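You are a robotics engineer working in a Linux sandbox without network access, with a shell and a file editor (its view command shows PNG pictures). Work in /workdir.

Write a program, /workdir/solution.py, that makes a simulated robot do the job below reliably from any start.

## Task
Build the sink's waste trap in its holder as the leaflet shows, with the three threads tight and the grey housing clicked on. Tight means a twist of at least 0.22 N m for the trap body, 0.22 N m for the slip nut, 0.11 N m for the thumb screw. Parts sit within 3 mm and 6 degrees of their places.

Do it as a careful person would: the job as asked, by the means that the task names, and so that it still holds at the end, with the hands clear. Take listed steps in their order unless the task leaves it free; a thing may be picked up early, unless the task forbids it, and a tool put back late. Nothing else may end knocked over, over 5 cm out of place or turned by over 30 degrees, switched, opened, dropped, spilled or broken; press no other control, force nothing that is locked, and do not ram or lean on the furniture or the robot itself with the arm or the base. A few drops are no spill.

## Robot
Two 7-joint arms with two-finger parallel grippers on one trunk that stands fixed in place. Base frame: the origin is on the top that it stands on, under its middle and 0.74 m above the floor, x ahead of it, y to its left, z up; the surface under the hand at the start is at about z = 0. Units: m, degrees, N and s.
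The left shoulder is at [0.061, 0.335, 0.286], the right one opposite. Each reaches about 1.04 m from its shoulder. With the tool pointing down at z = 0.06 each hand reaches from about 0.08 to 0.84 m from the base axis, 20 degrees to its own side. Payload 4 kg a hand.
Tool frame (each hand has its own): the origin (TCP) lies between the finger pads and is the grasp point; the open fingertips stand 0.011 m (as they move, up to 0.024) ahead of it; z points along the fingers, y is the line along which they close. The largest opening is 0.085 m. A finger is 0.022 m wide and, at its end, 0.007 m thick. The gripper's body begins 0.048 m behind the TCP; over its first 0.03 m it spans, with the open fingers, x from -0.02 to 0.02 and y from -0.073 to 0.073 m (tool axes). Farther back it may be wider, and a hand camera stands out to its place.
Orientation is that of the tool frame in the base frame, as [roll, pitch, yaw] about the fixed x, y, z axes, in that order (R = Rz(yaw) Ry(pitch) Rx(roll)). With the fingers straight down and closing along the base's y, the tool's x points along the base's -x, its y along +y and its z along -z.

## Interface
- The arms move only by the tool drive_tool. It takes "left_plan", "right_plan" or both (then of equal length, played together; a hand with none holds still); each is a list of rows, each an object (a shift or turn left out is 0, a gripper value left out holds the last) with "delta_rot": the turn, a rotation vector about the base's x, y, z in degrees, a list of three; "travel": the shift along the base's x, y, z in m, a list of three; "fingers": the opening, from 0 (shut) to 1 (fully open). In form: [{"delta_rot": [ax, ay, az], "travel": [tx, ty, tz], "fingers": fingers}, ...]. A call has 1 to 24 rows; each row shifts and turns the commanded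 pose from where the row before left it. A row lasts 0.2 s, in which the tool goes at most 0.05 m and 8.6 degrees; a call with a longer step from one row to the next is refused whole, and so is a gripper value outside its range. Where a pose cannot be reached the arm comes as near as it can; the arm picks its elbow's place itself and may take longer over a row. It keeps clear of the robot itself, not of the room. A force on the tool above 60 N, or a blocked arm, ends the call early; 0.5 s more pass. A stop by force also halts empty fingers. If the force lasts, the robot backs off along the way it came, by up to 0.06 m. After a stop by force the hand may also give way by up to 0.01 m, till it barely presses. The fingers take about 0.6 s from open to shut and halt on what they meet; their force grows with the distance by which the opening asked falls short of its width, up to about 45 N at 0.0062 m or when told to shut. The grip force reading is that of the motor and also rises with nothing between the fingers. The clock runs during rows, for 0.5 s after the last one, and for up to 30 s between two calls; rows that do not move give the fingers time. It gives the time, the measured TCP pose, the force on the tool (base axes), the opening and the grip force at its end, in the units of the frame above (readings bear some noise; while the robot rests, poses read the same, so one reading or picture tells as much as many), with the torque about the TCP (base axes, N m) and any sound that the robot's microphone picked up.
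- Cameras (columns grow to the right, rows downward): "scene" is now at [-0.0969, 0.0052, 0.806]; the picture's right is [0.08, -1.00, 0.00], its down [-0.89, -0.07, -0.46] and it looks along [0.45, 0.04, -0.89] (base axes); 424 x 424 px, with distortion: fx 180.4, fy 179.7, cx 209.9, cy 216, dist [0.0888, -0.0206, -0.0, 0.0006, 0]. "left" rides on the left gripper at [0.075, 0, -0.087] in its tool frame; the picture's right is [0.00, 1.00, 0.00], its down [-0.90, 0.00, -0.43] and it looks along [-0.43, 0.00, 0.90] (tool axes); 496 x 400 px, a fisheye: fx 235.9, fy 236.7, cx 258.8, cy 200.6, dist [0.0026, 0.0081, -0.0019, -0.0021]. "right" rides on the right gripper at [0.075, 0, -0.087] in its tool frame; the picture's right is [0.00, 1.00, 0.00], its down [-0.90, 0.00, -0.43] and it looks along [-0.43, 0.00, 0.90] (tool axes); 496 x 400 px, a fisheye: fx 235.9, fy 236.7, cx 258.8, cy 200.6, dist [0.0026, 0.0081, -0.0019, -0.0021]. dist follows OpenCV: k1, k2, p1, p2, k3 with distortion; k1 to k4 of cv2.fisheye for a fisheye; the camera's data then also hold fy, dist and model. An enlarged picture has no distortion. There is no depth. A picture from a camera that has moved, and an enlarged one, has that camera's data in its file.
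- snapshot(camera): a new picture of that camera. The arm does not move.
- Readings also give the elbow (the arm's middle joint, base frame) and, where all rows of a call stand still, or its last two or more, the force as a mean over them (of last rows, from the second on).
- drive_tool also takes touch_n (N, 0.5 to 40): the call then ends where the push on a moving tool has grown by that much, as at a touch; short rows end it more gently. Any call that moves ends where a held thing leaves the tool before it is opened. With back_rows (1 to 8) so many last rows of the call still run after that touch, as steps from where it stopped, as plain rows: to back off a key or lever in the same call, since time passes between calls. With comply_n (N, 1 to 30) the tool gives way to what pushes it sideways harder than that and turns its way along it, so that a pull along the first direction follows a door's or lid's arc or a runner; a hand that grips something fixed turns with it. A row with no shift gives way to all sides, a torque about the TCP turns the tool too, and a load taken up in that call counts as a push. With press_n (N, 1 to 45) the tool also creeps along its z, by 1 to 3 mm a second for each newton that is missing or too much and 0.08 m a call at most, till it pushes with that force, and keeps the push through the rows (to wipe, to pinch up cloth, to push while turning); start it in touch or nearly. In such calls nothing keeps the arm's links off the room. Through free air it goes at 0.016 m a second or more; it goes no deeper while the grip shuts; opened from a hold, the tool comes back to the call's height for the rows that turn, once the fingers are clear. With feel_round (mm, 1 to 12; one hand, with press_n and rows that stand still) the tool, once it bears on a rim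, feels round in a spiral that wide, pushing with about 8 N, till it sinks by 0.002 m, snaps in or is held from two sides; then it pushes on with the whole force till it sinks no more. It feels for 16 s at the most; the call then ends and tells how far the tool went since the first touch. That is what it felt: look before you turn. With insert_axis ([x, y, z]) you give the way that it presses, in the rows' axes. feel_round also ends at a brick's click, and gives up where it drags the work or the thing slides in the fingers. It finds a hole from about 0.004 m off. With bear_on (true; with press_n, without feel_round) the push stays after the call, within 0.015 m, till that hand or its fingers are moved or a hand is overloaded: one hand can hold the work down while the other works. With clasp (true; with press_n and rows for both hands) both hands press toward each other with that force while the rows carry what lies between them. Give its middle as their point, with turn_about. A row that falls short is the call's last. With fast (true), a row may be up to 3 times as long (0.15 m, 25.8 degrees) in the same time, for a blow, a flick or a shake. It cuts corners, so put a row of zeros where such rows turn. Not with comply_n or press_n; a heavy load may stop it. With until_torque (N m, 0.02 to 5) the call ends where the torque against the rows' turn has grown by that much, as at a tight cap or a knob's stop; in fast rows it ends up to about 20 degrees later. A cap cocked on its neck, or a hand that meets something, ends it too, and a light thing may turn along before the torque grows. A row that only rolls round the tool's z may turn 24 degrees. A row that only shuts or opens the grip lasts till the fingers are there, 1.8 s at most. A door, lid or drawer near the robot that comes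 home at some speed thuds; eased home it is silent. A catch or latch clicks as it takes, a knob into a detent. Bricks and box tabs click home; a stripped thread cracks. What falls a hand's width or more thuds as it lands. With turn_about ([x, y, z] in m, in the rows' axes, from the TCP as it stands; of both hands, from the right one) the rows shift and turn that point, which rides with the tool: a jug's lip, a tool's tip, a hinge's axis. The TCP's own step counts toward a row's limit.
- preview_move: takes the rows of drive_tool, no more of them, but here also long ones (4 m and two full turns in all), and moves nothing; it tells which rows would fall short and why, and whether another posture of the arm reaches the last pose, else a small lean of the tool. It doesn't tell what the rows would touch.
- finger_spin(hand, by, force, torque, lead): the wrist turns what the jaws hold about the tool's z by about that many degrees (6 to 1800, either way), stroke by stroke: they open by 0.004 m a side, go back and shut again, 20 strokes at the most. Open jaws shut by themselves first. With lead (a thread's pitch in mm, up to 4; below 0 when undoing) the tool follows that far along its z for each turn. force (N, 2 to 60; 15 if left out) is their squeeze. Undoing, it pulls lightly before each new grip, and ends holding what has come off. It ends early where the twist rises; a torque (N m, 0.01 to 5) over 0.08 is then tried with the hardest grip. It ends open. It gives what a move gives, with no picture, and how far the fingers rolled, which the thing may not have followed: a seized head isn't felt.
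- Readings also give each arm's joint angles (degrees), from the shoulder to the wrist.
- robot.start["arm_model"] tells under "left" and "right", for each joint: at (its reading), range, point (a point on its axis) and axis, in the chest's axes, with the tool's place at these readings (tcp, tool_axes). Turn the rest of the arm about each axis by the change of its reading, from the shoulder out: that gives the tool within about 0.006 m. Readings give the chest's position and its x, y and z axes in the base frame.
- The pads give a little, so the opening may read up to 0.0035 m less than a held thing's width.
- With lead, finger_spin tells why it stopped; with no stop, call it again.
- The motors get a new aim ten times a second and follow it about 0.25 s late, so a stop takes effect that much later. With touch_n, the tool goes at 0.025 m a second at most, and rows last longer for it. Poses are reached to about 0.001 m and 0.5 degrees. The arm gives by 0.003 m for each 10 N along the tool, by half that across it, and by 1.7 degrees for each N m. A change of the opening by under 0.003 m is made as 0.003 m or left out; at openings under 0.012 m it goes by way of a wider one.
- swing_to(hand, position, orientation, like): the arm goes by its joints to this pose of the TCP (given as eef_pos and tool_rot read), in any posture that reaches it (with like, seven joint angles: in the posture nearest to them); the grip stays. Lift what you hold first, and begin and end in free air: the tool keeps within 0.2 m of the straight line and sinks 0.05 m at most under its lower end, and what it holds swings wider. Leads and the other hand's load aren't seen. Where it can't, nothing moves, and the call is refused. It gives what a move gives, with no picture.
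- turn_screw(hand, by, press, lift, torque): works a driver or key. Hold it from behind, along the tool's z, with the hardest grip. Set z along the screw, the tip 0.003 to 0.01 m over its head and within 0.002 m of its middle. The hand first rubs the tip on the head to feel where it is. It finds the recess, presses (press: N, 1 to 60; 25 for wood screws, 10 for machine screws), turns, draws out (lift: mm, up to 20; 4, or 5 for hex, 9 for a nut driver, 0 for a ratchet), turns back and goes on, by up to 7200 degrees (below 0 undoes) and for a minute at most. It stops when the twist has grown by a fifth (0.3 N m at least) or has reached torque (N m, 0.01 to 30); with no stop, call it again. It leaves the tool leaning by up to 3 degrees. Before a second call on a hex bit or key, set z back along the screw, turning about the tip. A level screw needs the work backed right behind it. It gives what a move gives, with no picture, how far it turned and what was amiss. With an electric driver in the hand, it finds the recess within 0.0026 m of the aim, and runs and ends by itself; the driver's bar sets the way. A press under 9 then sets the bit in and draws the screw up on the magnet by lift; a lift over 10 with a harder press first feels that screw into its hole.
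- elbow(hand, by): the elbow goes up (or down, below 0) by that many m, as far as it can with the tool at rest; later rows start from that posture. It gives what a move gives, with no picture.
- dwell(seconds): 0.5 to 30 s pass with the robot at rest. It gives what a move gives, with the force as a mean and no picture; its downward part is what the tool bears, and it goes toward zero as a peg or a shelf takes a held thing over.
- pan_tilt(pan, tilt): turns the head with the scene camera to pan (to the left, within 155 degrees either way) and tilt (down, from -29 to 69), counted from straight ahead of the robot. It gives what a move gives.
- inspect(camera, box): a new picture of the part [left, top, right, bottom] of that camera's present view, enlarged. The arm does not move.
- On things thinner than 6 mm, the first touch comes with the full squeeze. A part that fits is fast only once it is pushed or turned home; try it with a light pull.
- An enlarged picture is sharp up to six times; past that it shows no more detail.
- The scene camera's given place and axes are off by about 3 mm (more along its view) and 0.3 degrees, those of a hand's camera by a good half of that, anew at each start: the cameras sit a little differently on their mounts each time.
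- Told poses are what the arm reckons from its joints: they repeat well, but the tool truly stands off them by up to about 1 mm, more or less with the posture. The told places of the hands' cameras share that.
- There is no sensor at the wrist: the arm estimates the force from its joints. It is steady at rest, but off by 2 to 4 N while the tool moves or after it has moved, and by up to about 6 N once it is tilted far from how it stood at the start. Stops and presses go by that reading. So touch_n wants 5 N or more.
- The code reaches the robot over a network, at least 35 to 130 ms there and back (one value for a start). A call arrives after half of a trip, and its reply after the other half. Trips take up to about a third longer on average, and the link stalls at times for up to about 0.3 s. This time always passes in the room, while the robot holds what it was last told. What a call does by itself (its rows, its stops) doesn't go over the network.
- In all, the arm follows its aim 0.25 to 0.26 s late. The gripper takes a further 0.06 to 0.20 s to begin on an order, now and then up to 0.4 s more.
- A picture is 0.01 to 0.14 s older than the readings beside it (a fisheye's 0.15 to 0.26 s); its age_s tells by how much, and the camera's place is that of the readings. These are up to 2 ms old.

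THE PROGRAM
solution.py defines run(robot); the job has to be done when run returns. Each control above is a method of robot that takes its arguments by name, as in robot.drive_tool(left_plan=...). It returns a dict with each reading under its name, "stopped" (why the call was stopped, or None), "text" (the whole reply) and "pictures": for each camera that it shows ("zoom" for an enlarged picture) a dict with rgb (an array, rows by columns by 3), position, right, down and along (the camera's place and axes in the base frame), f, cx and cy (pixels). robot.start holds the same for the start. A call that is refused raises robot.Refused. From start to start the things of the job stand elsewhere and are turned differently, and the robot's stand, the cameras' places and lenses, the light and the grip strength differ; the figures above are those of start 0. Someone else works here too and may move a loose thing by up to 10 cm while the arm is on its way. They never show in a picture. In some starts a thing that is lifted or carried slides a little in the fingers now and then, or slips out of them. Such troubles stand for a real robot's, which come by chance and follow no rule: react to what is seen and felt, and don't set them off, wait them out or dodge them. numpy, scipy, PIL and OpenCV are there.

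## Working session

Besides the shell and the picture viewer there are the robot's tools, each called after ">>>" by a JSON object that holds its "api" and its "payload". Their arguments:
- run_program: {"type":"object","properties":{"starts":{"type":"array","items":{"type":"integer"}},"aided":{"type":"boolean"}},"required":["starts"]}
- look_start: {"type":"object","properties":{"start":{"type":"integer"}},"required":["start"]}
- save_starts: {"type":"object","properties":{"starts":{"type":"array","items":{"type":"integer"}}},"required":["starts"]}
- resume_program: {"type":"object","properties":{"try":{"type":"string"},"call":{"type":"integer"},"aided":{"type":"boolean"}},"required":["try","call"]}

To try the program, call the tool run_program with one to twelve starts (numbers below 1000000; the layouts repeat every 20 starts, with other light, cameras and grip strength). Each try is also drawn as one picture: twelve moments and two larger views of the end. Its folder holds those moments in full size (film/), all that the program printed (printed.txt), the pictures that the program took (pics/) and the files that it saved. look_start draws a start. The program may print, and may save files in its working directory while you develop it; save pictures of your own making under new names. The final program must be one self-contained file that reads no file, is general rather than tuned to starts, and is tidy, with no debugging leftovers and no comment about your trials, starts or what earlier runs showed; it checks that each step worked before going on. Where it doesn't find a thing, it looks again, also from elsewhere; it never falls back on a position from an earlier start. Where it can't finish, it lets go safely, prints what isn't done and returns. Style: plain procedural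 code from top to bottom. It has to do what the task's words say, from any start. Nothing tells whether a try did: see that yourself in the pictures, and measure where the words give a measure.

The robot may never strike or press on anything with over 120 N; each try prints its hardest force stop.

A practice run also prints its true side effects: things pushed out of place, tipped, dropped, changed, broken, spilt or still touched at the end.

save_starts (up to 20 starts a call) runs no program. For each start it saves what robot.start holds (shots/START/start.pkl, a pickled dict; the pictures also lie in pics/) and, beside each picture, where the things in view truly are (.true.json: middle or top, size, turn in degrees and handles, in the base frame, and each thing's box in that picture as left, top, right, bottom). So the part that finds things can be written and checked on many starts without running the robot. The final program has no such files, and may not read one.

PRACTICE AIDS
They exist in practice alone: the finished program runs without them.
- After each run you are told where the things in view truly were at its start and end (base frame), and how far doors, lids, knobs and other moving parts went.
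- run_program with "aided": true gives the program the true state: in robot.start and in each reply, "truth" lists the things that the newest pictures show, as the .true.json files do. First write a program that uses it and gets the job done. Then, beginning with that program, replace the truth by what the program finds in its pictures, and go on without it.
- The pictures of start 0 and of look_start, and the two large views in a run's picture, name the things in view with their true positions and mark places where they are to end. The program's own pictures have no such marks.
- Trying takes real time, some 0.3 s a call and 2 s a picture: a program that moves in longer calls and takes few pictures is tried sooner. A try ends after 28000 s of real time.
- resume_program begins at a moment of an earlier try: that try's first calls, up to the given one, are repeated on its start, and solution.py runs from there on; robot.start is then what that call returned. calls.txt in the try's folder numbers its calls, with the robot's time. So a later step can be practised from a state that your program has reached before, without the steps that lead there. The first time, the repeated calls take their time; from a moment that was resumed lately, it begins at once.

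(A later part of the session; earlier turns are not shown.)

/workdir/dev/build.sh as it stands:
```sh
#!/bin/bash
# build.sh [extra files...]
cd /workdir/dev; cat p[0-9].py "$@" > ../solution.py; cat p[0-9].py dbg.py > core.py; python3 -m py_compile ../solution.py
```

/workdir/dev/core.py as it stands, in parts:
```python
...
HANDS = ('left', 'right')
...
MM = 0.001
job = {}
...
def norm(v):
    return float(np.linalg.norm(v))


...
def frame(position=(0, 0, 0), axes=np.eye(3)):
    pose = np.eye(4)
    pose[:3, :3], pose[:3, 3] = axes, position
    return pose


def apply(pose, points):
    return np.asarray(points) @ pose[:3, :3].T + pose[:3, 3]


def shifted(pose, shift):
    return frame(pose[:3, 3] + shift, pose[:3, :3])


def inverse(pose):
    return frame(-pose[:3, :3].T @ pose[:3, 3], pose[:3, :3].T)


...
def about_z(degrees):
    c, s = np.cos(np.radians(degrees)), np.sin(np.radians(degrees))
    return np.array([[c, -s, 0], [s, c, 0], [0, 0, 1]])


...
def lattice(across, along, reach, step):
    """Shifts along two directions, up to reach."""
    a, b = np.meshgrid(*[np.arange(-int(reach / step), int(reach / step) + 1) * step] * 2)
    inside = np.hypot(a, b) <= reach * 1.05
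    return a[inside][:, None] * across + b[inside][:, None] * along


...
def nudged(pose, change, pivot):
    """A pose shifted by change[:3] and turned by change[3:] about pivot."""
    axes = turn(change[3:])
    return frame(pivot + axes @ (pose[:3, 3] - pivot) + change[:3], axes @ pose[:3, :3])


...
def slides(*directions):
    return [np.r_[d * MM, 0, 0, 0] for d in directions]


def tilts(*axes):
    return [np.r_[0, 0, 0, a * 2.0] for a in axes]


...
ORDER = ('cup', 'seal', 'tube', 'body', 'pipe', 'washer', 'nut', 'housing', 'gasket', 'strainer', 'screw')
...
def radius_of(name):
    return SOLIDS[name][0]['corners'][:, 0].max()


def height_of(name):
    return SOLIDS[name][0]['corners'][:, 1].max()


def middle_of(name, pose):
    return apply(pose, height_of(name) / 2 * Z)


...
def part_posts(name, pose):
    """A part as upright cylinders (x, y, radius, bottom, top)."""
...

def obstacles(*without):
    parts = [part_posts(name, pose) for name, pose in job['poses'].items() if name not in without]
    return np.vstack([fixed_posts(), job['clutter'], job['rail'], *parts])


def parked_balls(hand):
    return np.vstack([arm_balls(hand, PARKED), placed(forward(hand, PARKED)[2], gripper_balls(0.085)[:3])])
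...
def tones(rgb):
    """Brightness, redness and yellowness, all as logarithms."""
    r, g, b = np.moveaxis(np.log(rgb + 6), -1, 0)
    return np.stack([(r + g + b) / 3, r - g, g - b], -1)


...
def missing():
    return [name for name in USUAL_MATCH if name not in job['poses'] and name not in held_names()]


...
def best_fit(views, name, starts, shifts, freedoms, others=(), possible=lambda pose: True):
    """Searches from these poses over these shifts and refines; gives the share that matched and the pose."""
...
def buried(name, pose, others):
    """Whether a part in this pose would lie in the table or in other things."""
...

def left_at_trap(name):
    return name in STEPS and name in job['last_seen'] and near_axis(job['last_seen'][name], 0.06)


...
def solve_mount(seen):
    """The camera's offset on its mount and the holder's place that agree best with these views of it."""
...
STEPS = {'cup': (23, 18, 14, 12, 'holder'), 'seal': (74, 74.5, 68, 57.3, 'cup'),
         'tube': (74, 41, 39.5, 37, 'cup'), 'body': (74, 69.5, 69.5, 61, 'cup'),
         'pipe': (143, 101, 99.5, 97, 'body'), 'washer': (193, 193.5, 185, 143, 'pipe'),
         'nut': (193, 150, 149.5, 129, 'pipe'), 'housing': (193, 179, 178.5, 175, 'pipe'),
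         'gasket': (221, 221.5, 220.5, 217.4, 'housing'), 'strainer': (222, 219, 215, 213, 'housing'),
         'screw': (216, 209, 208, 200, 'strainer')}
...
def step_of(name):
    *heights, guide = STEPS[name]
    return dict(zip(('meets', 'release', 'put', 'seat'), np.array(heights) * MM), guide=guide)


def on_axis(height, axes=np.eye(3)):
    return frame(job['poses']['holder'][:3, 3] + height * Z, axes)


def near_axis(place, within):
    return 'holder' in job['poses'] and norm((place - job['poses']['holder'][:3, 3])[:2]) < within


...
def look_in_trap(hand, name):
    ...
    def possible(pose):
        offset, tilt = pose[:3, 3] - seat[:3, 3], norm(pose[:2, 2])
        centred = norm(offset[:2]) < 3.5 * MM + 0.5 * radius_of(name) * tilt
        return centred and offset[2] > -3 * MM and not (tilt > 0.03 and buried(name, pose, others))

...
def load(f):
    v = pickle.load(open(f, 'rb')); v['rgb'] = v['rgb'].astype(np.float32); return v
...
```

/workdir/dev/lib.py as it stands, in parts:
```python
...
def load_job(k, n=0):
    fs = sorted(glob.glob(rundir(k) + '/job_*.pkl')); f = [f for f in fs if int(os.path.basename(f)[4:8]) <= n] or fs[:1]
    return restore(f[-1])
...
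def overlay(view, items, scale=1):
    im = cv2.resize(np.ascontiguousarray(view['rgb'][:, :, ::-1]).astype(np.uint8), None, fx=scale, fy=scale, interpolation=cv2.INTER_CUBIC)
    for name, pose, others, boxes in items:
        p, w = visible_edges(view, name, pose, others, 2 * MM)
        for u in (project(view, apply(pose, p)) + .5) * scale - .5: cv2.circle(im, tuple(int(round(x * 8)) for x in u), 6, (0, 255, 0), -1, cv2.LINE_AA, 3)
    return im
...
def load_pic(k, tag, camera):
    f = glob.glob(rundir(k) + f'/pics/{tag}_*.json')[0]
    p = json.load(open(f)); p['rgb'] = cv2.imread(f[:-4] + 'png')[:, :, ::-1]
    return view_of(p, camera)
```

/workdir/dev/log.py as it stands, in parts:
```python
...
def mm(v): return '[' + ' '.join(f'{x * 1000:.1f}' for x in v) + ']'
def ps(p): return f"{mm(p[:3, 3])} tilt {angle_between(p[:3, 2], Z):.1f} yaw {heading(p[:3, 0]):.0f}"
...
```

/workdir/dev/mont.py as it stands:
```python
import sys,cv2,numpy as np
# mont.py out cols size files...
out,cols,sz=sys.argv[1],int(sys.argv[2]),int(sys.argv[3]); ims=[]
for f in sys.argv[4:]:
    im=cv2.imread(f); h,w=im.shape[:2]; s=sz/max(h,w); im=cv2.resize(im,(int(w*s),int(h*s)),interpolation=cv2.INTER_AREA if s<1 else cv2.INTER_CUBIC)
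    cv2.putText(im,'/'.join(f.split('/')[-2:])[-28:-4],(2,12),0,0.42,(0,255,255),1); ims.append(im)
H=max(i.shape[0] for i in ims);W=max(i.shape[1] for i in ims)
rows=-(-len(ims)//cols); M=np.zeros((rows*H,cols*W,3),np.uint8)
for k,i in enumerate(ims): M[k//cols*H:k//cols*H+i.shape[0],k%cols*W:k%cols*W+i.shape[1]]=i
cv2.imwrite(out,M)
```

View /tmp/m1.png

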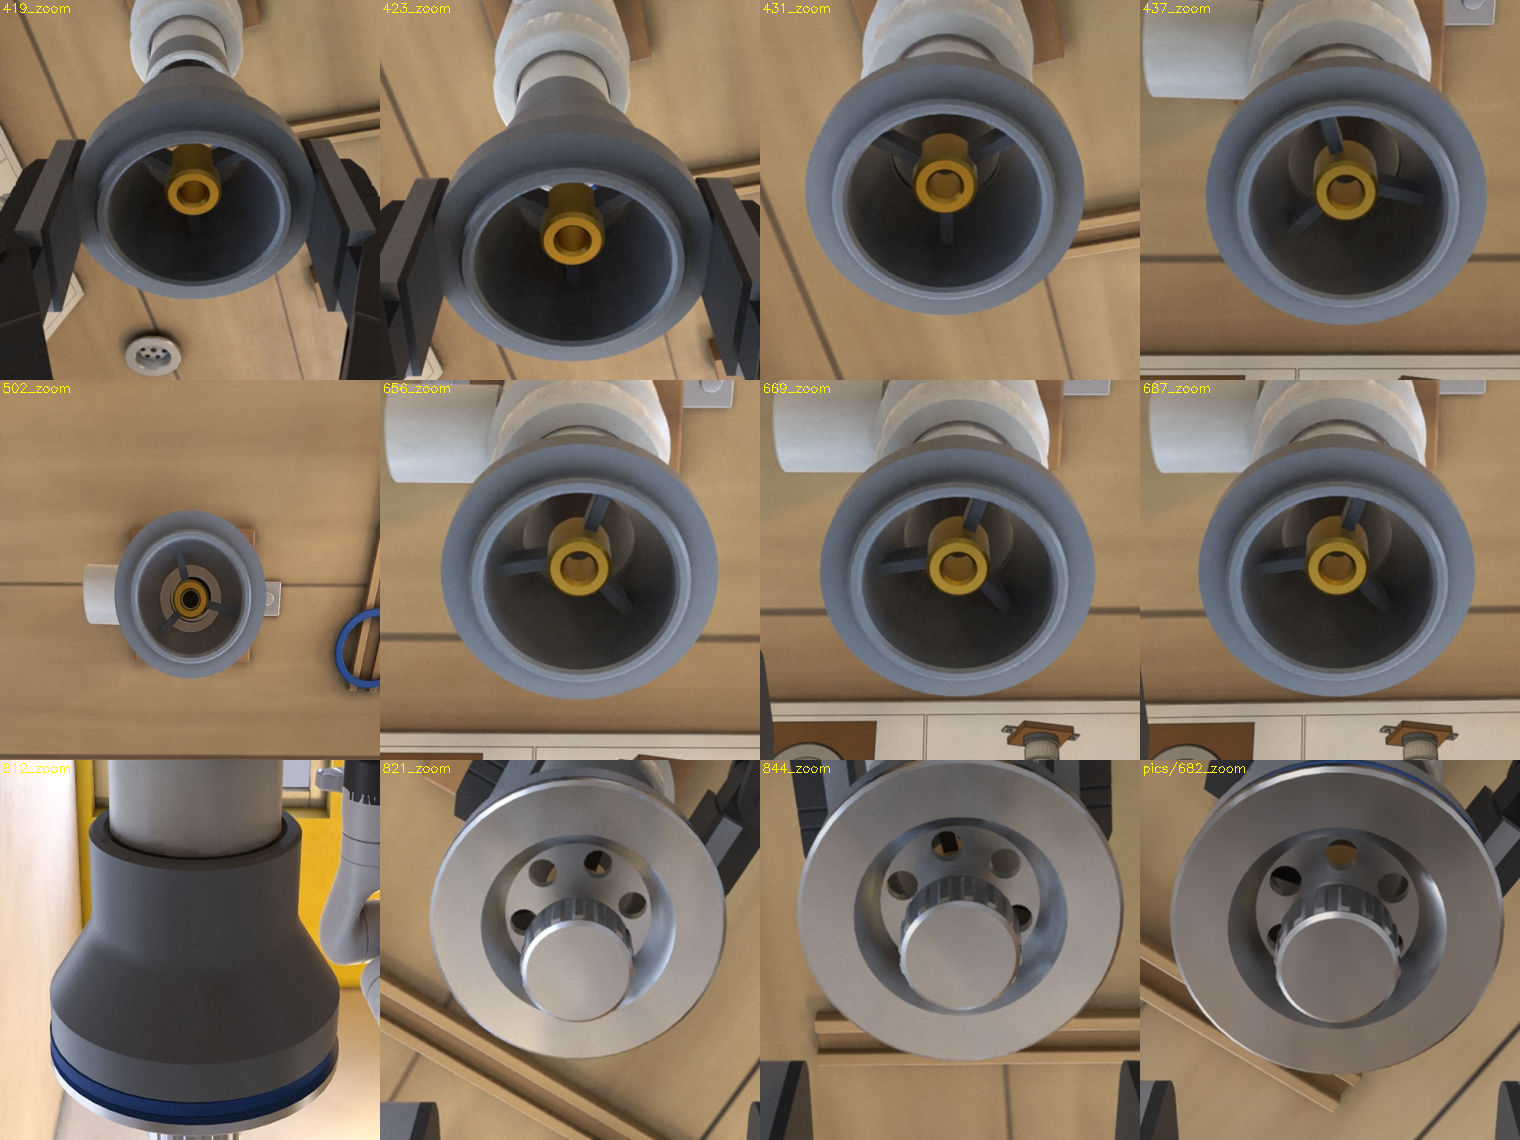

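```bash
cd /workdir/dev; cat > t619.py <<'E'
from lib import *
load_job('086_start510', 9999)
h = job['poses']['holder'][:3,3].copy(); d = np.array([0.348,-0.15,0]) - h*[1,1,0]
for n in list(job['poses']): job['poses'][n] = shifted(job['poses'][n], d)
for n in ('gasket','strainer','screw','housing'): job['poses'].pop(n)
job['built']=list(ORDER[:7]); job['handled']={'housing'}
for hh in HANDS: job['mount'][hh]=np.eye(4)
def pic(tag):
    v=load_pic('090_start619',tag,'left'); v['tones']=tones(cv2.GaussianBlur(v['rgb'],(0,0),1.0))-job['lens']['left']['table']; return v
others=[(n,job['poses'][n]) for n in job['built']]
ims=[]
for tags in (['423'],['431'],['437'],['431','437'],['502'],['505'],['502','505'],['656'],['669'],['687']):
    views=[pic(t) for t in tags]
    lv=[frame([0.348,-0.15,z]) for z in np.arange(0.173,0.2,0.003)]
    shifts = np.vstack([lattice(X, Y, 4 * MM, 0.75 * MM) + z * MM * Z for z in (-1, 0, 1)])
    q0,p0=best_fit(views,'housing',lv,shifts,lambda *_: slides(X,Y,Z),others)
    st=[nudged(p0,np.r_[0,0,0,a,b,0],middle_of('housing',p0)) for a in (-8,0,8) for b in (-8,0,8)]
    q1,p1=best_fit(views,'housing',st,shifts,all_freedoms,others)
    print(tags,f'level {q0:.2f}',ps(p0),f'| free {q1:.2f}',ps(p1),p1[:3,2].round(3),'buried',buried('housing',p1,others), flush=True)
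    if len(tags)==1 and tags[0] in ('431','437','502','656'): ims.append(cv2.resize(overlay(views[0],[('housing',p1,others,())]),(400,400)))
cv2.imwrite('/tmp/o.png',np.hstack(ims))
E
python3 t619.py
```

```text
['423'] level 0.69 [343.9 -150.5 202.7] tilt 0.0 yaw 0 | free 0.69 [343.9 -150.8 202.8] tilt 0.3 yaw -0 [-0.001  0.005  1.   ] buried False
['431'] level 0.79 [347.0 -148.6 173.9] tilt 0.0 yaw 0 | free 0.79 [347.1 -148.4 173.8] tilt 0.2 yaw 0 [-0.001 -0.003  1.   ] buried True
['437'] level 0.78 [347.9 -146.6 174.5] tilt 0.0 yaw 0 | free 0.78 [347.7 -146.5 174.5] tilt 0.1 yaw 0 [ 0.002 -0.001  1.   ] buried False
['431', '437'] level 0.54 [347.9 -146.6 174.2] tilt 0.0 yaw 0 | free 0.53 [347.1 -148.5 173.8] tilt 0.2 yaw -0 [-0.002 -0.003  1.   ] buried True
['502'] level 0.81 [348.2 -151.6 175.9] tilt 0.0 yaw 0 | free 0.81 [348.3 -151.5 175.8] tilt 0.3 yaw -0 [-0.004 -0.003  1.   ] buried True
['505'] level 0.78 [347.9 -151.4 175.7] tilt 0.0 yaw 0 | free 0.78 [348.1 -151.5 175.6] tilt 0.2 yaw 0 [-0.003  0.001  1.   ] buried True
['502', '505'] level 0.79 [348.1 -151.5 175.3] tilt 0.0 yaw 0 | free 0.79 [348.4 -151.5 175.3] tilt 0.4 yaw 0 [-0.008  0.     1.   ] buried True
['656'] level 0.79 [347.4 -147.9 173.3] tilt 0.0 yaw 0 | free 0.79 [347.3 -147.9 173.4] tilt 0.1 yaw -0 [ 0.002 -0.     1.   ] buried True
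['669'] level 0.79 [347.9 -148.6 173.2] tilt 0.0 yaw 0 | free 0.79 [348.0 -148.5 173.1] tilt 0.2 yaw 0 [-0.004 -0.001  1.   ] buried True
['687'] level 0.78 [347.9 -148.7 173.1] tilt 0.0 yaw 0 | free 0.78 [348.0 -148.6 173.1] tilt 0.2 yaw -0 [-0.003 -0.002  1.   ] buried True
```

```bash
cd /workdir; sed -n '/^def plan_set_in/,/^def set_in/p;/^def grip_in_trap/,/^def release_housing/p' solution.py; cd runs/090_start619; python3 - <<'E'
import json,glob
for f in sorted(glob.glob('pics/*.json')):
    k=int(f[5:].split('_')[0])
    if 16<k<=410:
        d=json.load(open(f)); print(f[5:-5],[round(x,3) for x in d['position']],end=' | ')
E
```

```text
def plan_set_in(grip):
    """Where a part that is held this way is brought over the trap, as (room, its pose there, joints)."""
    name, step = grip['name'], step_of(grip['name'])
    if name == 'body':
        yaws = [heading(job['poses']['holder'][:3, 0]) + BODY_YAW]
    else:
        yaws = heading((tool_of(grip['hand']) @ grip['held'])[:3, 0]) + wrap(np.arange(0, 360, 30))
    low = step['meets' if name in RINGS else 'put']
    rise = max(job['poses'][n][2, 3] + height_of(n) for n in ['holder', *job['built']]) + 0.025 - low
    room, target, joints = put_down_option(grip, [on_axis(low, about_z(yaw)) for yaw in yaws],
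                                           obstacles('holder', *job['built']), rise, 0.012)
    return room, shifted(target, rise * Z) if room > 0 else None, joints


def suits_trap(grip, room):
    """Whether a grip is from above and, for the body, leaves this room with the outlet turned as it must be."""
    return lean_of(grip['held']) < 28 and (grip['name'] != 'body' or plan_set_in(grip)[0] > room)


def line_up(grip):
    """Brings a held part to just above the trap, by a picture that shows both."""
    hand, name = grip['hand'], grip['name']
    meets, guide = step_of(name)['meets'], step_of(name)['guide']
    room, target, joints = plan_set_in(grip)
    if room < 1.5 * MM:
        raise Setback('there is no room for the hand at the trap')
    travel(hand, joints, target @ inverse(grip['held']))
    pose = fit_held(close_up(hand, (name, tool_of(hand) @ grip['held']), margin=0.014), grip)
    place = job['poses'][guide][:2, 3]
    for _ in range(3):
        if lean_of(grip['held']) > 40:
            raise Setback(f'the {name} has turned in the fingers')
        tool = stood_upright(pose, [*place, meets + 0.012]) @ inverse(grip['held'])
        if creep(hand, shifted(tool, (tool_of(hand)[2, 3] - tool[2, 3]) * Z)) or creep(hand, tool):
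            raise Setback(f'the {name} touched something on its way in')
        drive(hand, [{}] * 3)
        view = close_up(hand, (name, tool_of(hand) @ grip['held']), (guide, job['poses'][guide]), margin=3 * MM)
        before = grip['held']
        pose = fit_held(view, grip)
        others = [(name, pose), *[(n, job['poses'][n]) for n in job['built'] if n != guide]]
        quality, seen = refine([view], guide, job['poses'][guide], slides(X, Y), others, 1.5)
        if quality > 0.35 and near_axis(seen[:3, 3], 4 * MM):
            place = seen[:2, 3]
        if norm((before - grip['held'])[:3] * [0.03, 0.03, 0.03, 1]) < 2 * MM:
            break
    settle(hand, stood_upright(pose, [*place, meets + 4 * MM]) @ inverse(grip['held']), step=0.004)


def height_held(grip):
    return (tool_of(grip['hand']) @ grip['held'])[2, 3]


def lower(grip, height):
    """Lowers a held part straight down until it touches or is at this height."""
    hand = grip['hand']
    creep(hand, shifted(tool_of(hand), (height - height_held(grip)) * Z), touch=6, step=2 * MM)
    return height_held(grip)


def find_hexagon(grip):
    """Turns the cup on the holder's rim under a light push until its foot drops in."""
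    hand = grip['hand']
    way = -np.sign(joints_of(hand)[6]) * -SIDE[hand] or 1
    for _ in range(10):
        if height_held(grip) < step_of('cup')['meets'] - 2.2 * MM:
            return
        foot = (tool_of(hand) @ grip['held'])[:3, 3] - tool_of(hand)[:3, 3]
        drive(hand, [{'delta_rot': [0, 0, 1.4 * way]}] * 5, press_n=7, insert_axis=[0, 0, -1], turn_about=foot.tolist())


def set_in(grip):
def grip_in_trap(name, hands=HANDS):
    """Brings open fingers around a part on the trap, from straight above; gives the grip."""
    posts = obstacles(name, 'holder', *job['built'])
    grips = grip_options(name, job['poses'][name], (0,), posts, hands)
    if not grips:
        raise Setback(f'no hand can get at the {name} on the trap')
    near = [grip for grip in grips if norm(tool_of(grip['hand'])[:3, 3] - job['poses'][name][:3, 3]) < 0.25]
    grip = max(near or grips, key=lambda g: min(g['room'], 0.012) - 3e-5 * abs(g['joints'][6]))
    reach_in(grip['hand'], approach(grip))
    return grip


def hold_housing():
    """One hand takes the housing from the side, so that it does not turn with the screw."""
    options = []
    balls, posts = gripper_balls(0.068), obstacles(*ORDER[ORDER.index('pipe'):])
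    for hand in HANDS:
        for yaw in range(0, 360, 10):
            tool = pinch(job['poses']['housing'][:3, 3] + 5 * MM * Z, 0.04, downward(yaw, 89))
            outside = shifted(tool, -0.08 * tool[:3, 2])
            room, joints = posture(hand, [outside, tool], balls, posts)
            options.append((room - 0.005 * abs(tool[0, 2]), hand, joints, outside, tool))
    room, hand, joints, outside, tool = max(options, key=first)
    if room < 0:
        raise Setback('no hand can hold the housing')
    prepare_fingers(hand, 0.068)
    travel(hand, joints, outside)
    job['steadying'] = hand
    pose = job['poses']['housing']
    view = close_up(hand, ('housing', pose))
    quality, seen = refine([view], 'housing', pose, slides(X, Y), neighbours('housing', pose), 1.5)
    tool = shifted(tool, (seen - pose)[:3, 3] * (quality > 0.35))
    if creep(hand, tool, touch=10) > 3 * MM:
        raise Setback('something is in the way beside the housing')
    settle(hand, tool)
    set_fingers(hand, 0.03)
    if abs(width_of(hand) - 0.039) > 4 * MM:
        raise Setback('the fingers did not get hold of the housing')


def release_housing():
017_zoom [-0.097, -0.0, 0.806] | 018_zoom [-0.097, -0.0, 0.806] | 025_zoom [0.383, -0.083, 0.257] | 028_zoom [0.388, -0.083, 0.167] | 035_zoom [0.275, -0.148, 0.168] | 039_zoom [0.273, -0.147, 0.257] | 043_zoom [0.386, -0.212, 0.257] | 046_zoom [0.385, -0.215, 0.167] | 056_zoom [0.382, -0.083, 0.257] | 059_zoom [0.382, -0.086, 0.167] | 065_zoom [0.269, -0.151, 0.168] | 068_zoom [0.273, -0.152, 0.257] | 072_zoom [0.386, -0.217, 0.257] | 075_zoom [0.384, -0.213, 0.168] | 087_zoom [0.188, -0.27, 0.202] | 096_zoom [0.276, -0.168, 0.177] | 101_zoom [0.276, -0.169, 0.163] | 115_zoom [0.308, -0.211, 0.188] | 120_zoom [0.168, -0.063, 0.195] | 133_zoom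 [0.304, -0.216, 0.21] | 137_zoom [0.307, -0.223, 0.191] | 147_zoom [0.306, -0.224, 0.232] | 149_zoom [0.248, -0.208, 0.244] | 161_zoom [0.198, -0.066, 0.229] | 173_zoom [0.294, -0.096, 0.253] | 177_zoom [0.296, -0.096, 0.239] | 187_zoom [0.294, -0.097, 0.241] | 194_zoom [0.341, -0.286, 0.223] | 207_zoom [0.313, -0.364, 0.135] | 216_zoom [0.33, -0.386, 0.164] | 225_zoom [0.159, -0.29, 0.248] | 237_zoom [0.356, -0.224, 0.296] | 241_zoom [0.357, -0.224, 0.259] | 249_zoom [0.357, -0.226, 0.29] | 253_zoom [0.387, -0.214, 0.315] | 276_zoom [0.339, -0.222, 0.295] | 285_zoom [0.36, -0.108, 0.244] | 297_zoom [0.275, -0.131, 0.337] | 301_zoom [0.275, -0.131, 0.323] | 307_zoom [0.273, -0.132, 0.315] | 317_zoom [0.246, -0.059, 0.195] | 326_zoom [0.295, -0.206, 0.329] | 330_zoom [0.294, -0.216, 0.311] | 340_zoom [0.295, -0.217, 0.35] | 342_zoom [0.244, -0.187, 0.362] | 353_zoom [0.085, 0.117, 0.187] | 364_zoom [0.274, -0.129, 0.329] | 368_zoom [0.273, -0.13, 0.317] | 379_zoom [0.272, -0.13, 0.296] | 384_zoom [0.411, -0.114, 0.321] | 398_zoom [0.302, -0.211, 0.303] | 407_zoom [0.285, 0.022, 0.206] | 
```

```bash
cd /workdir/dev; cat > t619b.py <<'E'
from lib import *
load_job('086_start510', 9999)
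G=best_fit.__globals__
h = job['poses']['holder'][:3,3].copy(); d = np.array([0.348,-0.15,0]) - h*[1,1,0]
for n in list(job['poses']): job['poses'][n] = shifted(job['poses'][n], d)
for n in ('gasket','strainer','screw','housing','block'): job['poses'].pop(n)
for hh in HANDS: job['mount'][hh]=np.eye(4)
def pic(tag,hand):
    v=load_pic('090_start619',tag,hand); v['tones']=tones(cv2.GaussianBlur(v['rgb'],(0,0),1.0))-job['lens'][hand]['table']; return v
for hand,tags in (('left','025 028 035 039 043 046'),('right','056 059 065 068 072 075')):
    holder,seen=job['poses']['holder'],[]
    for t in tags.split():
        view=pic(t,hand)
        q,pose=best_fit([view],'holder',[holder @ frame(axes=about_z(s)) for s in (-6,0,6)],lattice(X,Y,0.008,1.4*MM),lambda *_: slides(X,Y,Z)+tilts(Z))
        if q>0.6: seen.append((view['told'], apply(inverse(view['pose']) @ pose, height_of('holder') * Z)))
    job['mount'][hand],place=solve_mount(seen); print(hand,len(seen),place,mm(job['mount'][hand][:3,3]))
shifts = np.vstack([lattice(X, Y, 4 * MM, 0.75 * MM) + z * MM * Z for z in (-1, 0, 1)])
for name,tags,k in (('body',['276'],3),('pipe',['307'],4),('nut',['398'],6),('housing',['431','437','502','656','687'],7)):
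    others=[(n,job['poses'][n]) for n in ORDER[:k]]
    for t in tags:
      for hand in HANDS:
        v=pic(t,hand); s=step_of(name)['seat']
        lv=[frame([0.348,-0.15,z],job['poses'].get(name,np.eye(4))[:3,:3]) for z in np.arange(s-0.002,s+0.006,0.003)]
        q,p=best_fit([v],name,lv,shifts,lambda *_: slides(X,Y,Z),others)
        print(name,t,hand,f'{q:.2f}',ps(p),flush=True)
        if name=='pipe':
            q,p=best_fit([v],name,[p],shifts,all_freedoms,others); print('   free',f'{q:.2f}',ps(p),'top',mm(apply(p,0.096*Z)))
E
python3 t619b.py; cd ../runs/090_start619/pics;  python3 ../../../dev/mont.py /tmp/m1.png 4 380 301_zoom.png 307_zoom.png 330_zoom.png 340_zoom.png 368_zoom.png 379_zoom.png 398_zoom.png 423_zoom.png
```

```text
left 6 [ 0.3486 -0.1491] [-1.2 1.8 -1.5]
right 6 [ 0.3465 -0.1507] [1.3 -1.9 -0.4]
body 276 left 0.60 [348.3 -149.8 61.1] tilt 0.0 yaw -91
body 276 right 0.61 [345.2 -152.0 58.5] tilt 0.0 yaw -91
pipe 307 left 0.80 [347.6 -154.0 99.4] tilt 0.0 yaw 0
   free 0.80 [347.8 -154.2 99.4] tilt 0.1 yaw -0 top [347.6 -154.0 195.4]
pipe 307 right 0.83 [345.7 -150.7 96.8] tilt 0.0 yaw 0
   free 0.83 [345.9 -150.9 96.8] tilt 0.2 yaw 0 top [345.7 -150.7 192.8]
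nut 398 left 0.53 [350.3 -149.5 130.7] tilt 0.0 yaw 0
nut 398 right 0.56 [346.3 -150.1 128.3] tilt 0.0 yaw 0
housing 431 left 0.79 [348.6 -148.1 175.9] tilt 0.0 yaw 0
housing 431 right 0.79 [345.3 -150.0 173.4] tilt 0.0 yaw 0
housing 437 left 0.78 [348.7 -148.0 176.5] tilt 0.0 yaw 0
housing 437 right 0.78 [346.0 -145.2 174.0] tilt 0.0 yaw 0
housing 502 left 0.81 [348.9 -153.0 178.0] tilt 0.0 yaw 0
housing 502 right 0.81 [346.3 -150.3 175.4] tilt 0.0 yaw 0
housing 656 left 0.79 [348.2 -149.3 175.3] tilt 0.0 yaw 0
housing 656 right 0.79 [345.5 -146.6 172.8] tilt 0.0 yaw 0
housing 687 left 0.78 [348.8 -150.1 175.1] tilt 0.0 yaw 0
housing 687 right 0.78 [346.0 -147.3 172.7] tilt 0.0 yaw 0
```

View /tmp/m1.png

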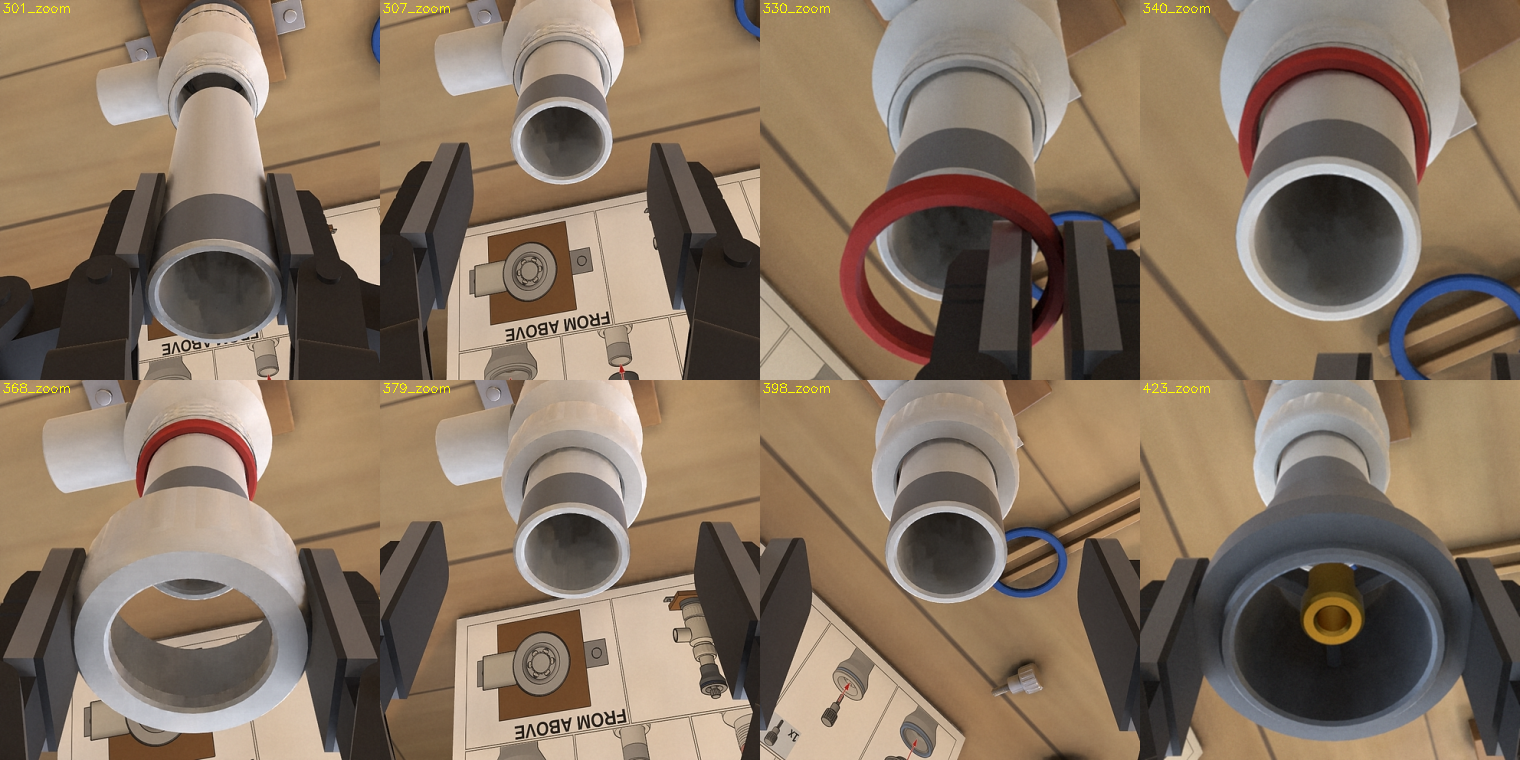

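```bash
cd /workdir/dev; sed -n '/^_install = /,$p' log.py | cut -c1-220; sed -n '/^def step_of/,/^def poses_in_trap/p;/^def stand_over_trap/,/^def plan_set_in/p;/^def caught_on_rim/,/^def grip_in_trap/p' ../solution.py; grep -n "last_seen" ../solution.py | cut -c1-150; ls ../runs/086_start510 | grep job_; cat sb.sh
```

```text
_install = traced(install, strs)
def slim(v): return {k: x for k, x in v.items() if isinstance(k, str)} if isinstance(v, dict) else v
def install(name):
    state = {k: v for k, v in job.items() if k not in ('robot', 'now', 'overview')}
    state['now'] = {k: v for k, v in job['now'].items() if k != 'pictures'}
    if L.get('ov') is not job['overview']:
        L['ov'] = job['overview']; L['ovf'] = os.path.abspath(f"overview_{L['n']}.pkl")
        pickle.dump({k: (x.astype(np.float16) if getattr(x, 'ndim', 0) > 1 and x.size > 1000 and x.dtype.kind == 'f' and k != 'table' else x) for k, x in slim(job['overview']).items() if k not in SHADES and k != 'table'}
    pickle.dump((L['n'], name, state, os.path.basename(L['ovf'])), open(f"job_{L['n']:04d}_{name}.pkl", 'wb'))
    if ORDER[ORDER.index(name) - 1] in open('/workdir/dev/until.txt').read().split() and job['built']: raise RuntimeError('until')
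    return _install(name)
def restore(path):
    n, name, state, ovf = pickle.load(open(path, 'rb'))
    job.update(setbacks=0, chance=np.random.default_rng(0), bystanders=state['clutter'], unproven=set()); job.update(state); L['n'] = n
    ov = pickle.load(open(os.path.join(os.path.dirname(path), ovf), 'rb'))
    ov = {k: (x.astype(np.float32) if getattr(x, 'dtype', None) == np.float16 else x) for k, x in ov.items()}
    h, w = ov['shown'].shape; c = ov.pop('corner')
    ov['table'] = np.dstack([*np.meshgrid(c[0] - CELL * np.arange(h), c[1] - CELL * np.arange(w), indexing='ij'), np.zeros((h, w))])
    job['overview'] = dict(ov, boxes=())
    return name
_run = run
def run(robot):
    t0 = time.time()
    try:
        if robot.start['t'] > 0:
            job['robot'] = robot
            import glob
            folder = open('/workdir/dev/resume.txt').read().strip()
            files = [f for pattern in folder.split() for f in sorted(glob.glob(pattern + '/job_*.pkl'))]
            def off(f):
                now = pickle.load(open(f, 'rb'))[2]['now']
                return 0.01 * abs(now['t'] - robot.start['t']) + sum(norm(np.subtract(now[h + '_eef_pos'], robot.start[h + '_eef_pos'])) for h in HANDS)
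            f = min(files, key=off)
            begun = restore(f); job['now'] = {**job['now'], **robot.start}; log('resumed', f)
            for name in ORDER[ORDER.index(begun):]:
                if not persist(install, name) or name in open('/workdir/dev/until.txt').read().split(): break
            persist(leave_off); print('built', job['built'])
        else: _run(robot)
    except Exception:
        log(traceback.format_exc()); print(traceback.format_exc()[-600:])
    log('end; real', round(time.time() - t0), 'cpu', round(time.process_time()))
def step_of(name):
    *heights, guide = STEPS[name]
    return dict(zip(('meets', 'release', 'put', 'seat'), np.array(heights) * MM), guide=guide)


def on_axis(height, axes=np.eye(3)):
    return frame(job['poses']['holder'][:3, 3] + height * Z, axes)


def near_axis(place, within):
    return 'holder' in job['poses'] and norm((place - job['poses']['holder'][:3, 3])[:2]) < within


def in_trap(name):
    return name in STEPS and name in job['poses'] and near_axis(job['poses'][name][:3, 3], 0.012)


def put_in(name):
    pose = job['poses'].get(name)
    return in_trap(name) and high_side(name, pose) < step_of(name)['put'] and (name in RINGS or pose[2, 2] > 0.99)


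def poses_in_trap(name):
def stand_over_trap(name, yaws=range(0, 360, 45)):
    """Takes an empty hand to where it can see this part on the trap."""
    top = step_of(name)['meets'] + height_of(name)
    tools = [on_axis(top + lift, downward(yaw)) for lift in (0.06, 0.1) for yaw in yaws]
    hand = visit(sorted(HANDS, key=lambda h: norm((tool_of(h) - tools[0])[:3, 3])), tools)
    if not hand:
        raise Setback('no hand can get over the trap')
    return hand


def plan_set_in(grip):
def caught_on_rim(name):
    return name in RINGS and in_trap(name) and not put_in(name) and near_axis(job['poses'][name][:3, 3], 4 * MM)


def press_down(name):
    """Pushes the side by which a ring has caught down past the rim, with the shut fingers."""
    def fingers_at(radius, height):
        tips = centre + (bore + radius) * out + (step['meets'] + height) * Z
        return frame(tips + tip_reach(0) * Z, tool_of(hand)[:3, :3])

    step, pose, bore = step_of(name), job['poses'][name], SOLIDS[name][0]['corners'][:, 0].min()
    centre = job['poses'][step['guide']][:3, 3] * [1, 1, 0]
    out = unit(pose[:3, 2] * [-1, -1, 0])
    crest = apply(pose, height_of(name) * Z) + (bore + 2 * MM) * unit(Z - pose[2, 2] * pose[:3, 2])
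    hand = stand_over_trap(name, heading(out) + np.array([90, -90, 70, -70, 110, -110]))
    set_fingers(hand, 0)
    settle(hand, frame(crest + (tip_reach(0) + 5 * MM) * Z, tool_of(hand)[:3, :3]), 0.7 * MM, 0.012)
    if creep(hand, fingers_at(2 * MM, 0.5 * MM), touch=8, step=2 * MM):
        # The ring lies on top of the rim, so the fingertips first have to drag it to the middle.
        drive(hand, [{}] * 2 + [{'travel': (0.5 * MM * out).tolist()}] * 6, press_n=5, insert_axis=[0, 0, -1])
    else:
        creep(hand, fingers_at(8 * MM, 0.5 * MM), touch=6, step=2 * MM)
        creep(hand, fingers_at(8 * MM, -5 * MM), touch=6, step=2 * MM)
    move(hand, shifted(tool_of(hand), 0.06 * Z), 0.012)
    set_fingers(hand, 0.07)
    look_in_trap(hand, name)


def free_caught_ring(name):
    for _ in range(2):
        if caught_on_rim(name):
            press_down(name)


def grip_in_trap(name, hands=HANDS):
1396:    for x, y, radius in taken + list(job['bystanders'][:, :3]) * (name in job['last_seen']):
1525:                job['last_seen'][name] = pose[:3, 3]
1737:    middle = job['last_seen'][name] = middle_of(name, pose)
1805:    if name in job['last_seen']:
1806:        follow_up(name, look_down(job['last_seen'][name]))
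1826:    return name in STEPS and name in job['last_seen'] and near_axis(job['last_seen'][name], 0.06)
1838:    place = job['last_seen'][name]
1854:    if name in job['last_seen']:
2029:    job['last_seen'][grip['name']] = pose[:3, 3]
2154:                job['last_seen'][grip['name']] = (tool @ grip['held'])[:3, 3]
2244:    job['last_seen'][name] = seat[:3, 3]
2518:        job['last_seen'][name] = job['poses'].pop(name)[:3, 3]
2553:               poses={}, last_seen={}, unproven=set(), doubts=[], clutter=no_posts, bystanders=no_posts, rail=no_posts,
job_0055_cup.pkl
job_0092_seal.pkl
job_0123_tube.pkl
job_0148_body.pkl
job_0218_pipe.pkl
job_0249_washer.pkl
job_0294_nut.pkl
job_0337_housing.pkl
job_0380_gasket.pkl
job_0411_strainer.pkl
job_0438_screw.pkl
#!/bin/bash
grep -E '^ *[0-9]+ +[0-9.]+ (> install|  !! install|end;)' $(ls -d /workdir/runs/$1 2>/dev/null || ls -d /workdir/runs/$1*)/log.txt | sed 's/  */ /g; s/ \[[0-9., -]*\]$//; s/> install /@/; s/!! install: /!!/' | cut -c1-70 | awk '{$2=""; printf "%s;", $0} END {print ""}' | sed 's/  */ /g; s/ @/@/g'
```

```bash
cd /workdir/dev; mkdir -p bak/c17; cp p[0-9].py bak/c17/; python3 - <<'E'
import glob
def sub(old,new):
    hits=[f for f in glob.glob('p[0-9].py') if old in open(f).read()]
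    assert len(hits)==1,(old,hits)
    s=open(hits[0]).read(); assert s.count(old)==1
    open(hits[0],'w').write(s.replace(old,new))
sub('''def obstacles(*without):
    parts = [part_posts(name, pose) for name, pose in job['poses'].items() if name not in without]
''','''def obstacles(*without):
    """What is in the arms' way; a part that has been lost from sight on the trap may well still be there."""
    due = ORDER[len(job['built']):][:1]
    lost = [(name, on_axis(step_of(name)['put'])) for name in due if name in missing() and left_at_trap(name, 0.012)]
    parts = [part_posts(name, pose) for name, pose in [*job['poses'].items(), *lost] if name not in without]
''')
sub('''def left_at_trap(name):
    return name in STEPS and name in job['last_seen'] and near_axis(job['last_seen'][name], 0.06)
''','''def left_at_trap(name, within=0.06):
    return name in STEPS and name in job['last_seen'] and near_axis(job['last_seen'][name], within)
''')
sub('''        centred = norm(offset[:2]) < 3.5 * MM + 0.5 * radius_of(name) * tilt
''','''        play = 3.5 * MM + 0.5 * radius_of(name) * tilt
        centred = norm(offset[:2]) < play or near_axis(pose[:3, 3], play)
''')
E
cat > blind.py <<'E'

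_good_fit = good_fit
def good_fit(name, quality):
    if name == 'housing' and left_at_trap(name, 0.012) and job['setbacks'] < 2: return False
    return _good_fit(name, quality)
E
echo /workdir/runs/086_start510 > resume.txt; echo housing > until.txt; ./build.sh log.py blind.py
```

```text
(no output)
```

>>> {"api": "resume_program", "payload": {"try": "086_start510", "call": 337, "aided": true}}

```text
start 510: the program ran to its end; ended at 1583 s after 238 calls; force stops 0; side effects: none; picture: runs/091_start510/film.png
truly, at the start (base frame, m): trap cup middle [0.187, -0.285, 0.031], turned -53.0 degrees; cup seal middle [0.163, 0.065, 0.011], turned -88.0 degrees; dip tube middle [0.448, -0.054, 0.03], turned -62.0 degrees; inlet pipe middle [0.241, 0.152, 0.048], turned -127.0 degrees; pipe washer middle [0.248, 0.068, 0.012], turned -88.0 degrees; waste gasket middle [0.333, 0.072, 0.011], turned -88.0 degrees; waste strainer middle [0.193, -0.155, 0.006], turned -20.0 degrees; trap body middle [0.361, -0.203, 0.025], turned 89.0 degrees; slip nut middle [0.415, 0.303, 0.012], turned -33.0 degrees; waste housing middle [0.19, -0.06, 0.023], turned 169.0 degrees; thumb screw middle [0.43, 0.214, 0.01], turned -146.0 degrees; screw block middle [0.288, 0.265, 0.011], turned -90.0 degrees; trap leaflet middle [0.604, 0.001, 0.133], turned -89.0 degrees; soap grate middle [0.378, -0.355, 0.007], turned -86.0 degrees; short flask middle [0.438, -0.435, 0.04], turned -90.0 degrees; seal rest middle [0.248, 0.068, 0.005], turned -88.0 degrees
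truly, at the end (base frame, m): trap cup middle [0.348, -0.05, 0.043], turned -32.0 degrees; cup seal middle [0.348, -0.05, 0.059], turned -86.0 degrees; inlet pipe middle [0.348, -0.05, 0.145], turned -128.0 degrees; waste gasket middle [0.331, 0.072, 0.011], turned -88.0 degrees; waste strainer middle [0.193, -0.155, 0.006], turned -20.0 degrees; trap body middle [0.348, -0.067, 0.102], turned -92.0 degrees; slip nut middle [0.348, -0.05, 0.141], turned -56.0 degrees; waste housing middle [0.348, -0.05, 0.198], turned 169.0 degrees; thumb screw middle [0.43, 0.214, 0.01], turned -146.0 degrees; bamboo tray middle [0.308, 0.75, 0.018], turned -90.0 degrees; stone stand middle [0.323, -0.632, 0.011], turned -90.0 degrees; black collar middle [0.258, -0.435, 0.013], turned -90.0 degrees; tall flask middle [0.438, -0.835, 0.055], turned -90.0 degrees; bristle head middle [0.443, -0.735, 0.023], turned -90.0 degrees; long pump tube middle [0.408, -0.964, 0.07], turned -90.0 degrees; neck seal middle [0.343, -0.445, 0.005], turned -90.0 degrees
Setback: the housing is not to be seen on the trap.
Setback: the housing is nowhere to be seen.
built ['cup', 'seal', 'tube', 'body', 'pipe', 'washer', 'nut', 'housing']
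```

```bash
cd /workdir/dev; echo none > until.txt; grep -n "HEARD" ../runs/091_start510/log.txt | cut -c1-200; ./build.sh; cd ..; awk 'length>120' solution.py | wc -l; grep -c "open(\|pickle\|truth\|np.load\|imwrite" solution.py; diff dev/bak/clean_089.py solution.py; cp solution.py dev/bak/clean_092.py
```

```text
372: 570  1569.6     . drive_ l 6r {'press_n': 22, 'insert_axis': [0, 0, -1]} -> [349.7 -51.1 234.6] F[ 0.8  2.7 22.5] w0.0 j7 127 HEARD snap
0
0
754c754,757
<     parts = [part_posts(name, pose) for name, pose in job['poses'].items() if name not in without]
---
>     """What is in the arms' way; a part that has been lost from sight on the trap may well still be there."""
>     due = ORDER[len(job['built']):][:1]
>     lost = [(name, on_axis(step_of(name)['put'])) for name in due if name in missing() and left_at_trap(name, 0.012)]
>     parts = [part_posts(name, pose) for name, pose in [*job['poses'].items(), *lost] if name not in without]
1825,1826c1828,1829
< def left_at_trap(name):
<     return name in STEPS and name in job['last_seen'] and near_axis(job['last_seen'][name], 0.06)
---
> def left_at_trap(name, within=0.06):
>     return name in STEPS and name in job['last_seen'] and near_axis(job['last_seen'][name], within)
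2238c2241,2242
<         centred = norm(offset[:2]) < 3.5 * MM + 0.5 * radius_of(name) * tilt
---
>         play = 3.5 * MM + 0.5 * radius_of(name) * tilt
>         centred = norm(offset[:2]) < play or near_axis(pose[:3, 3], play)
```

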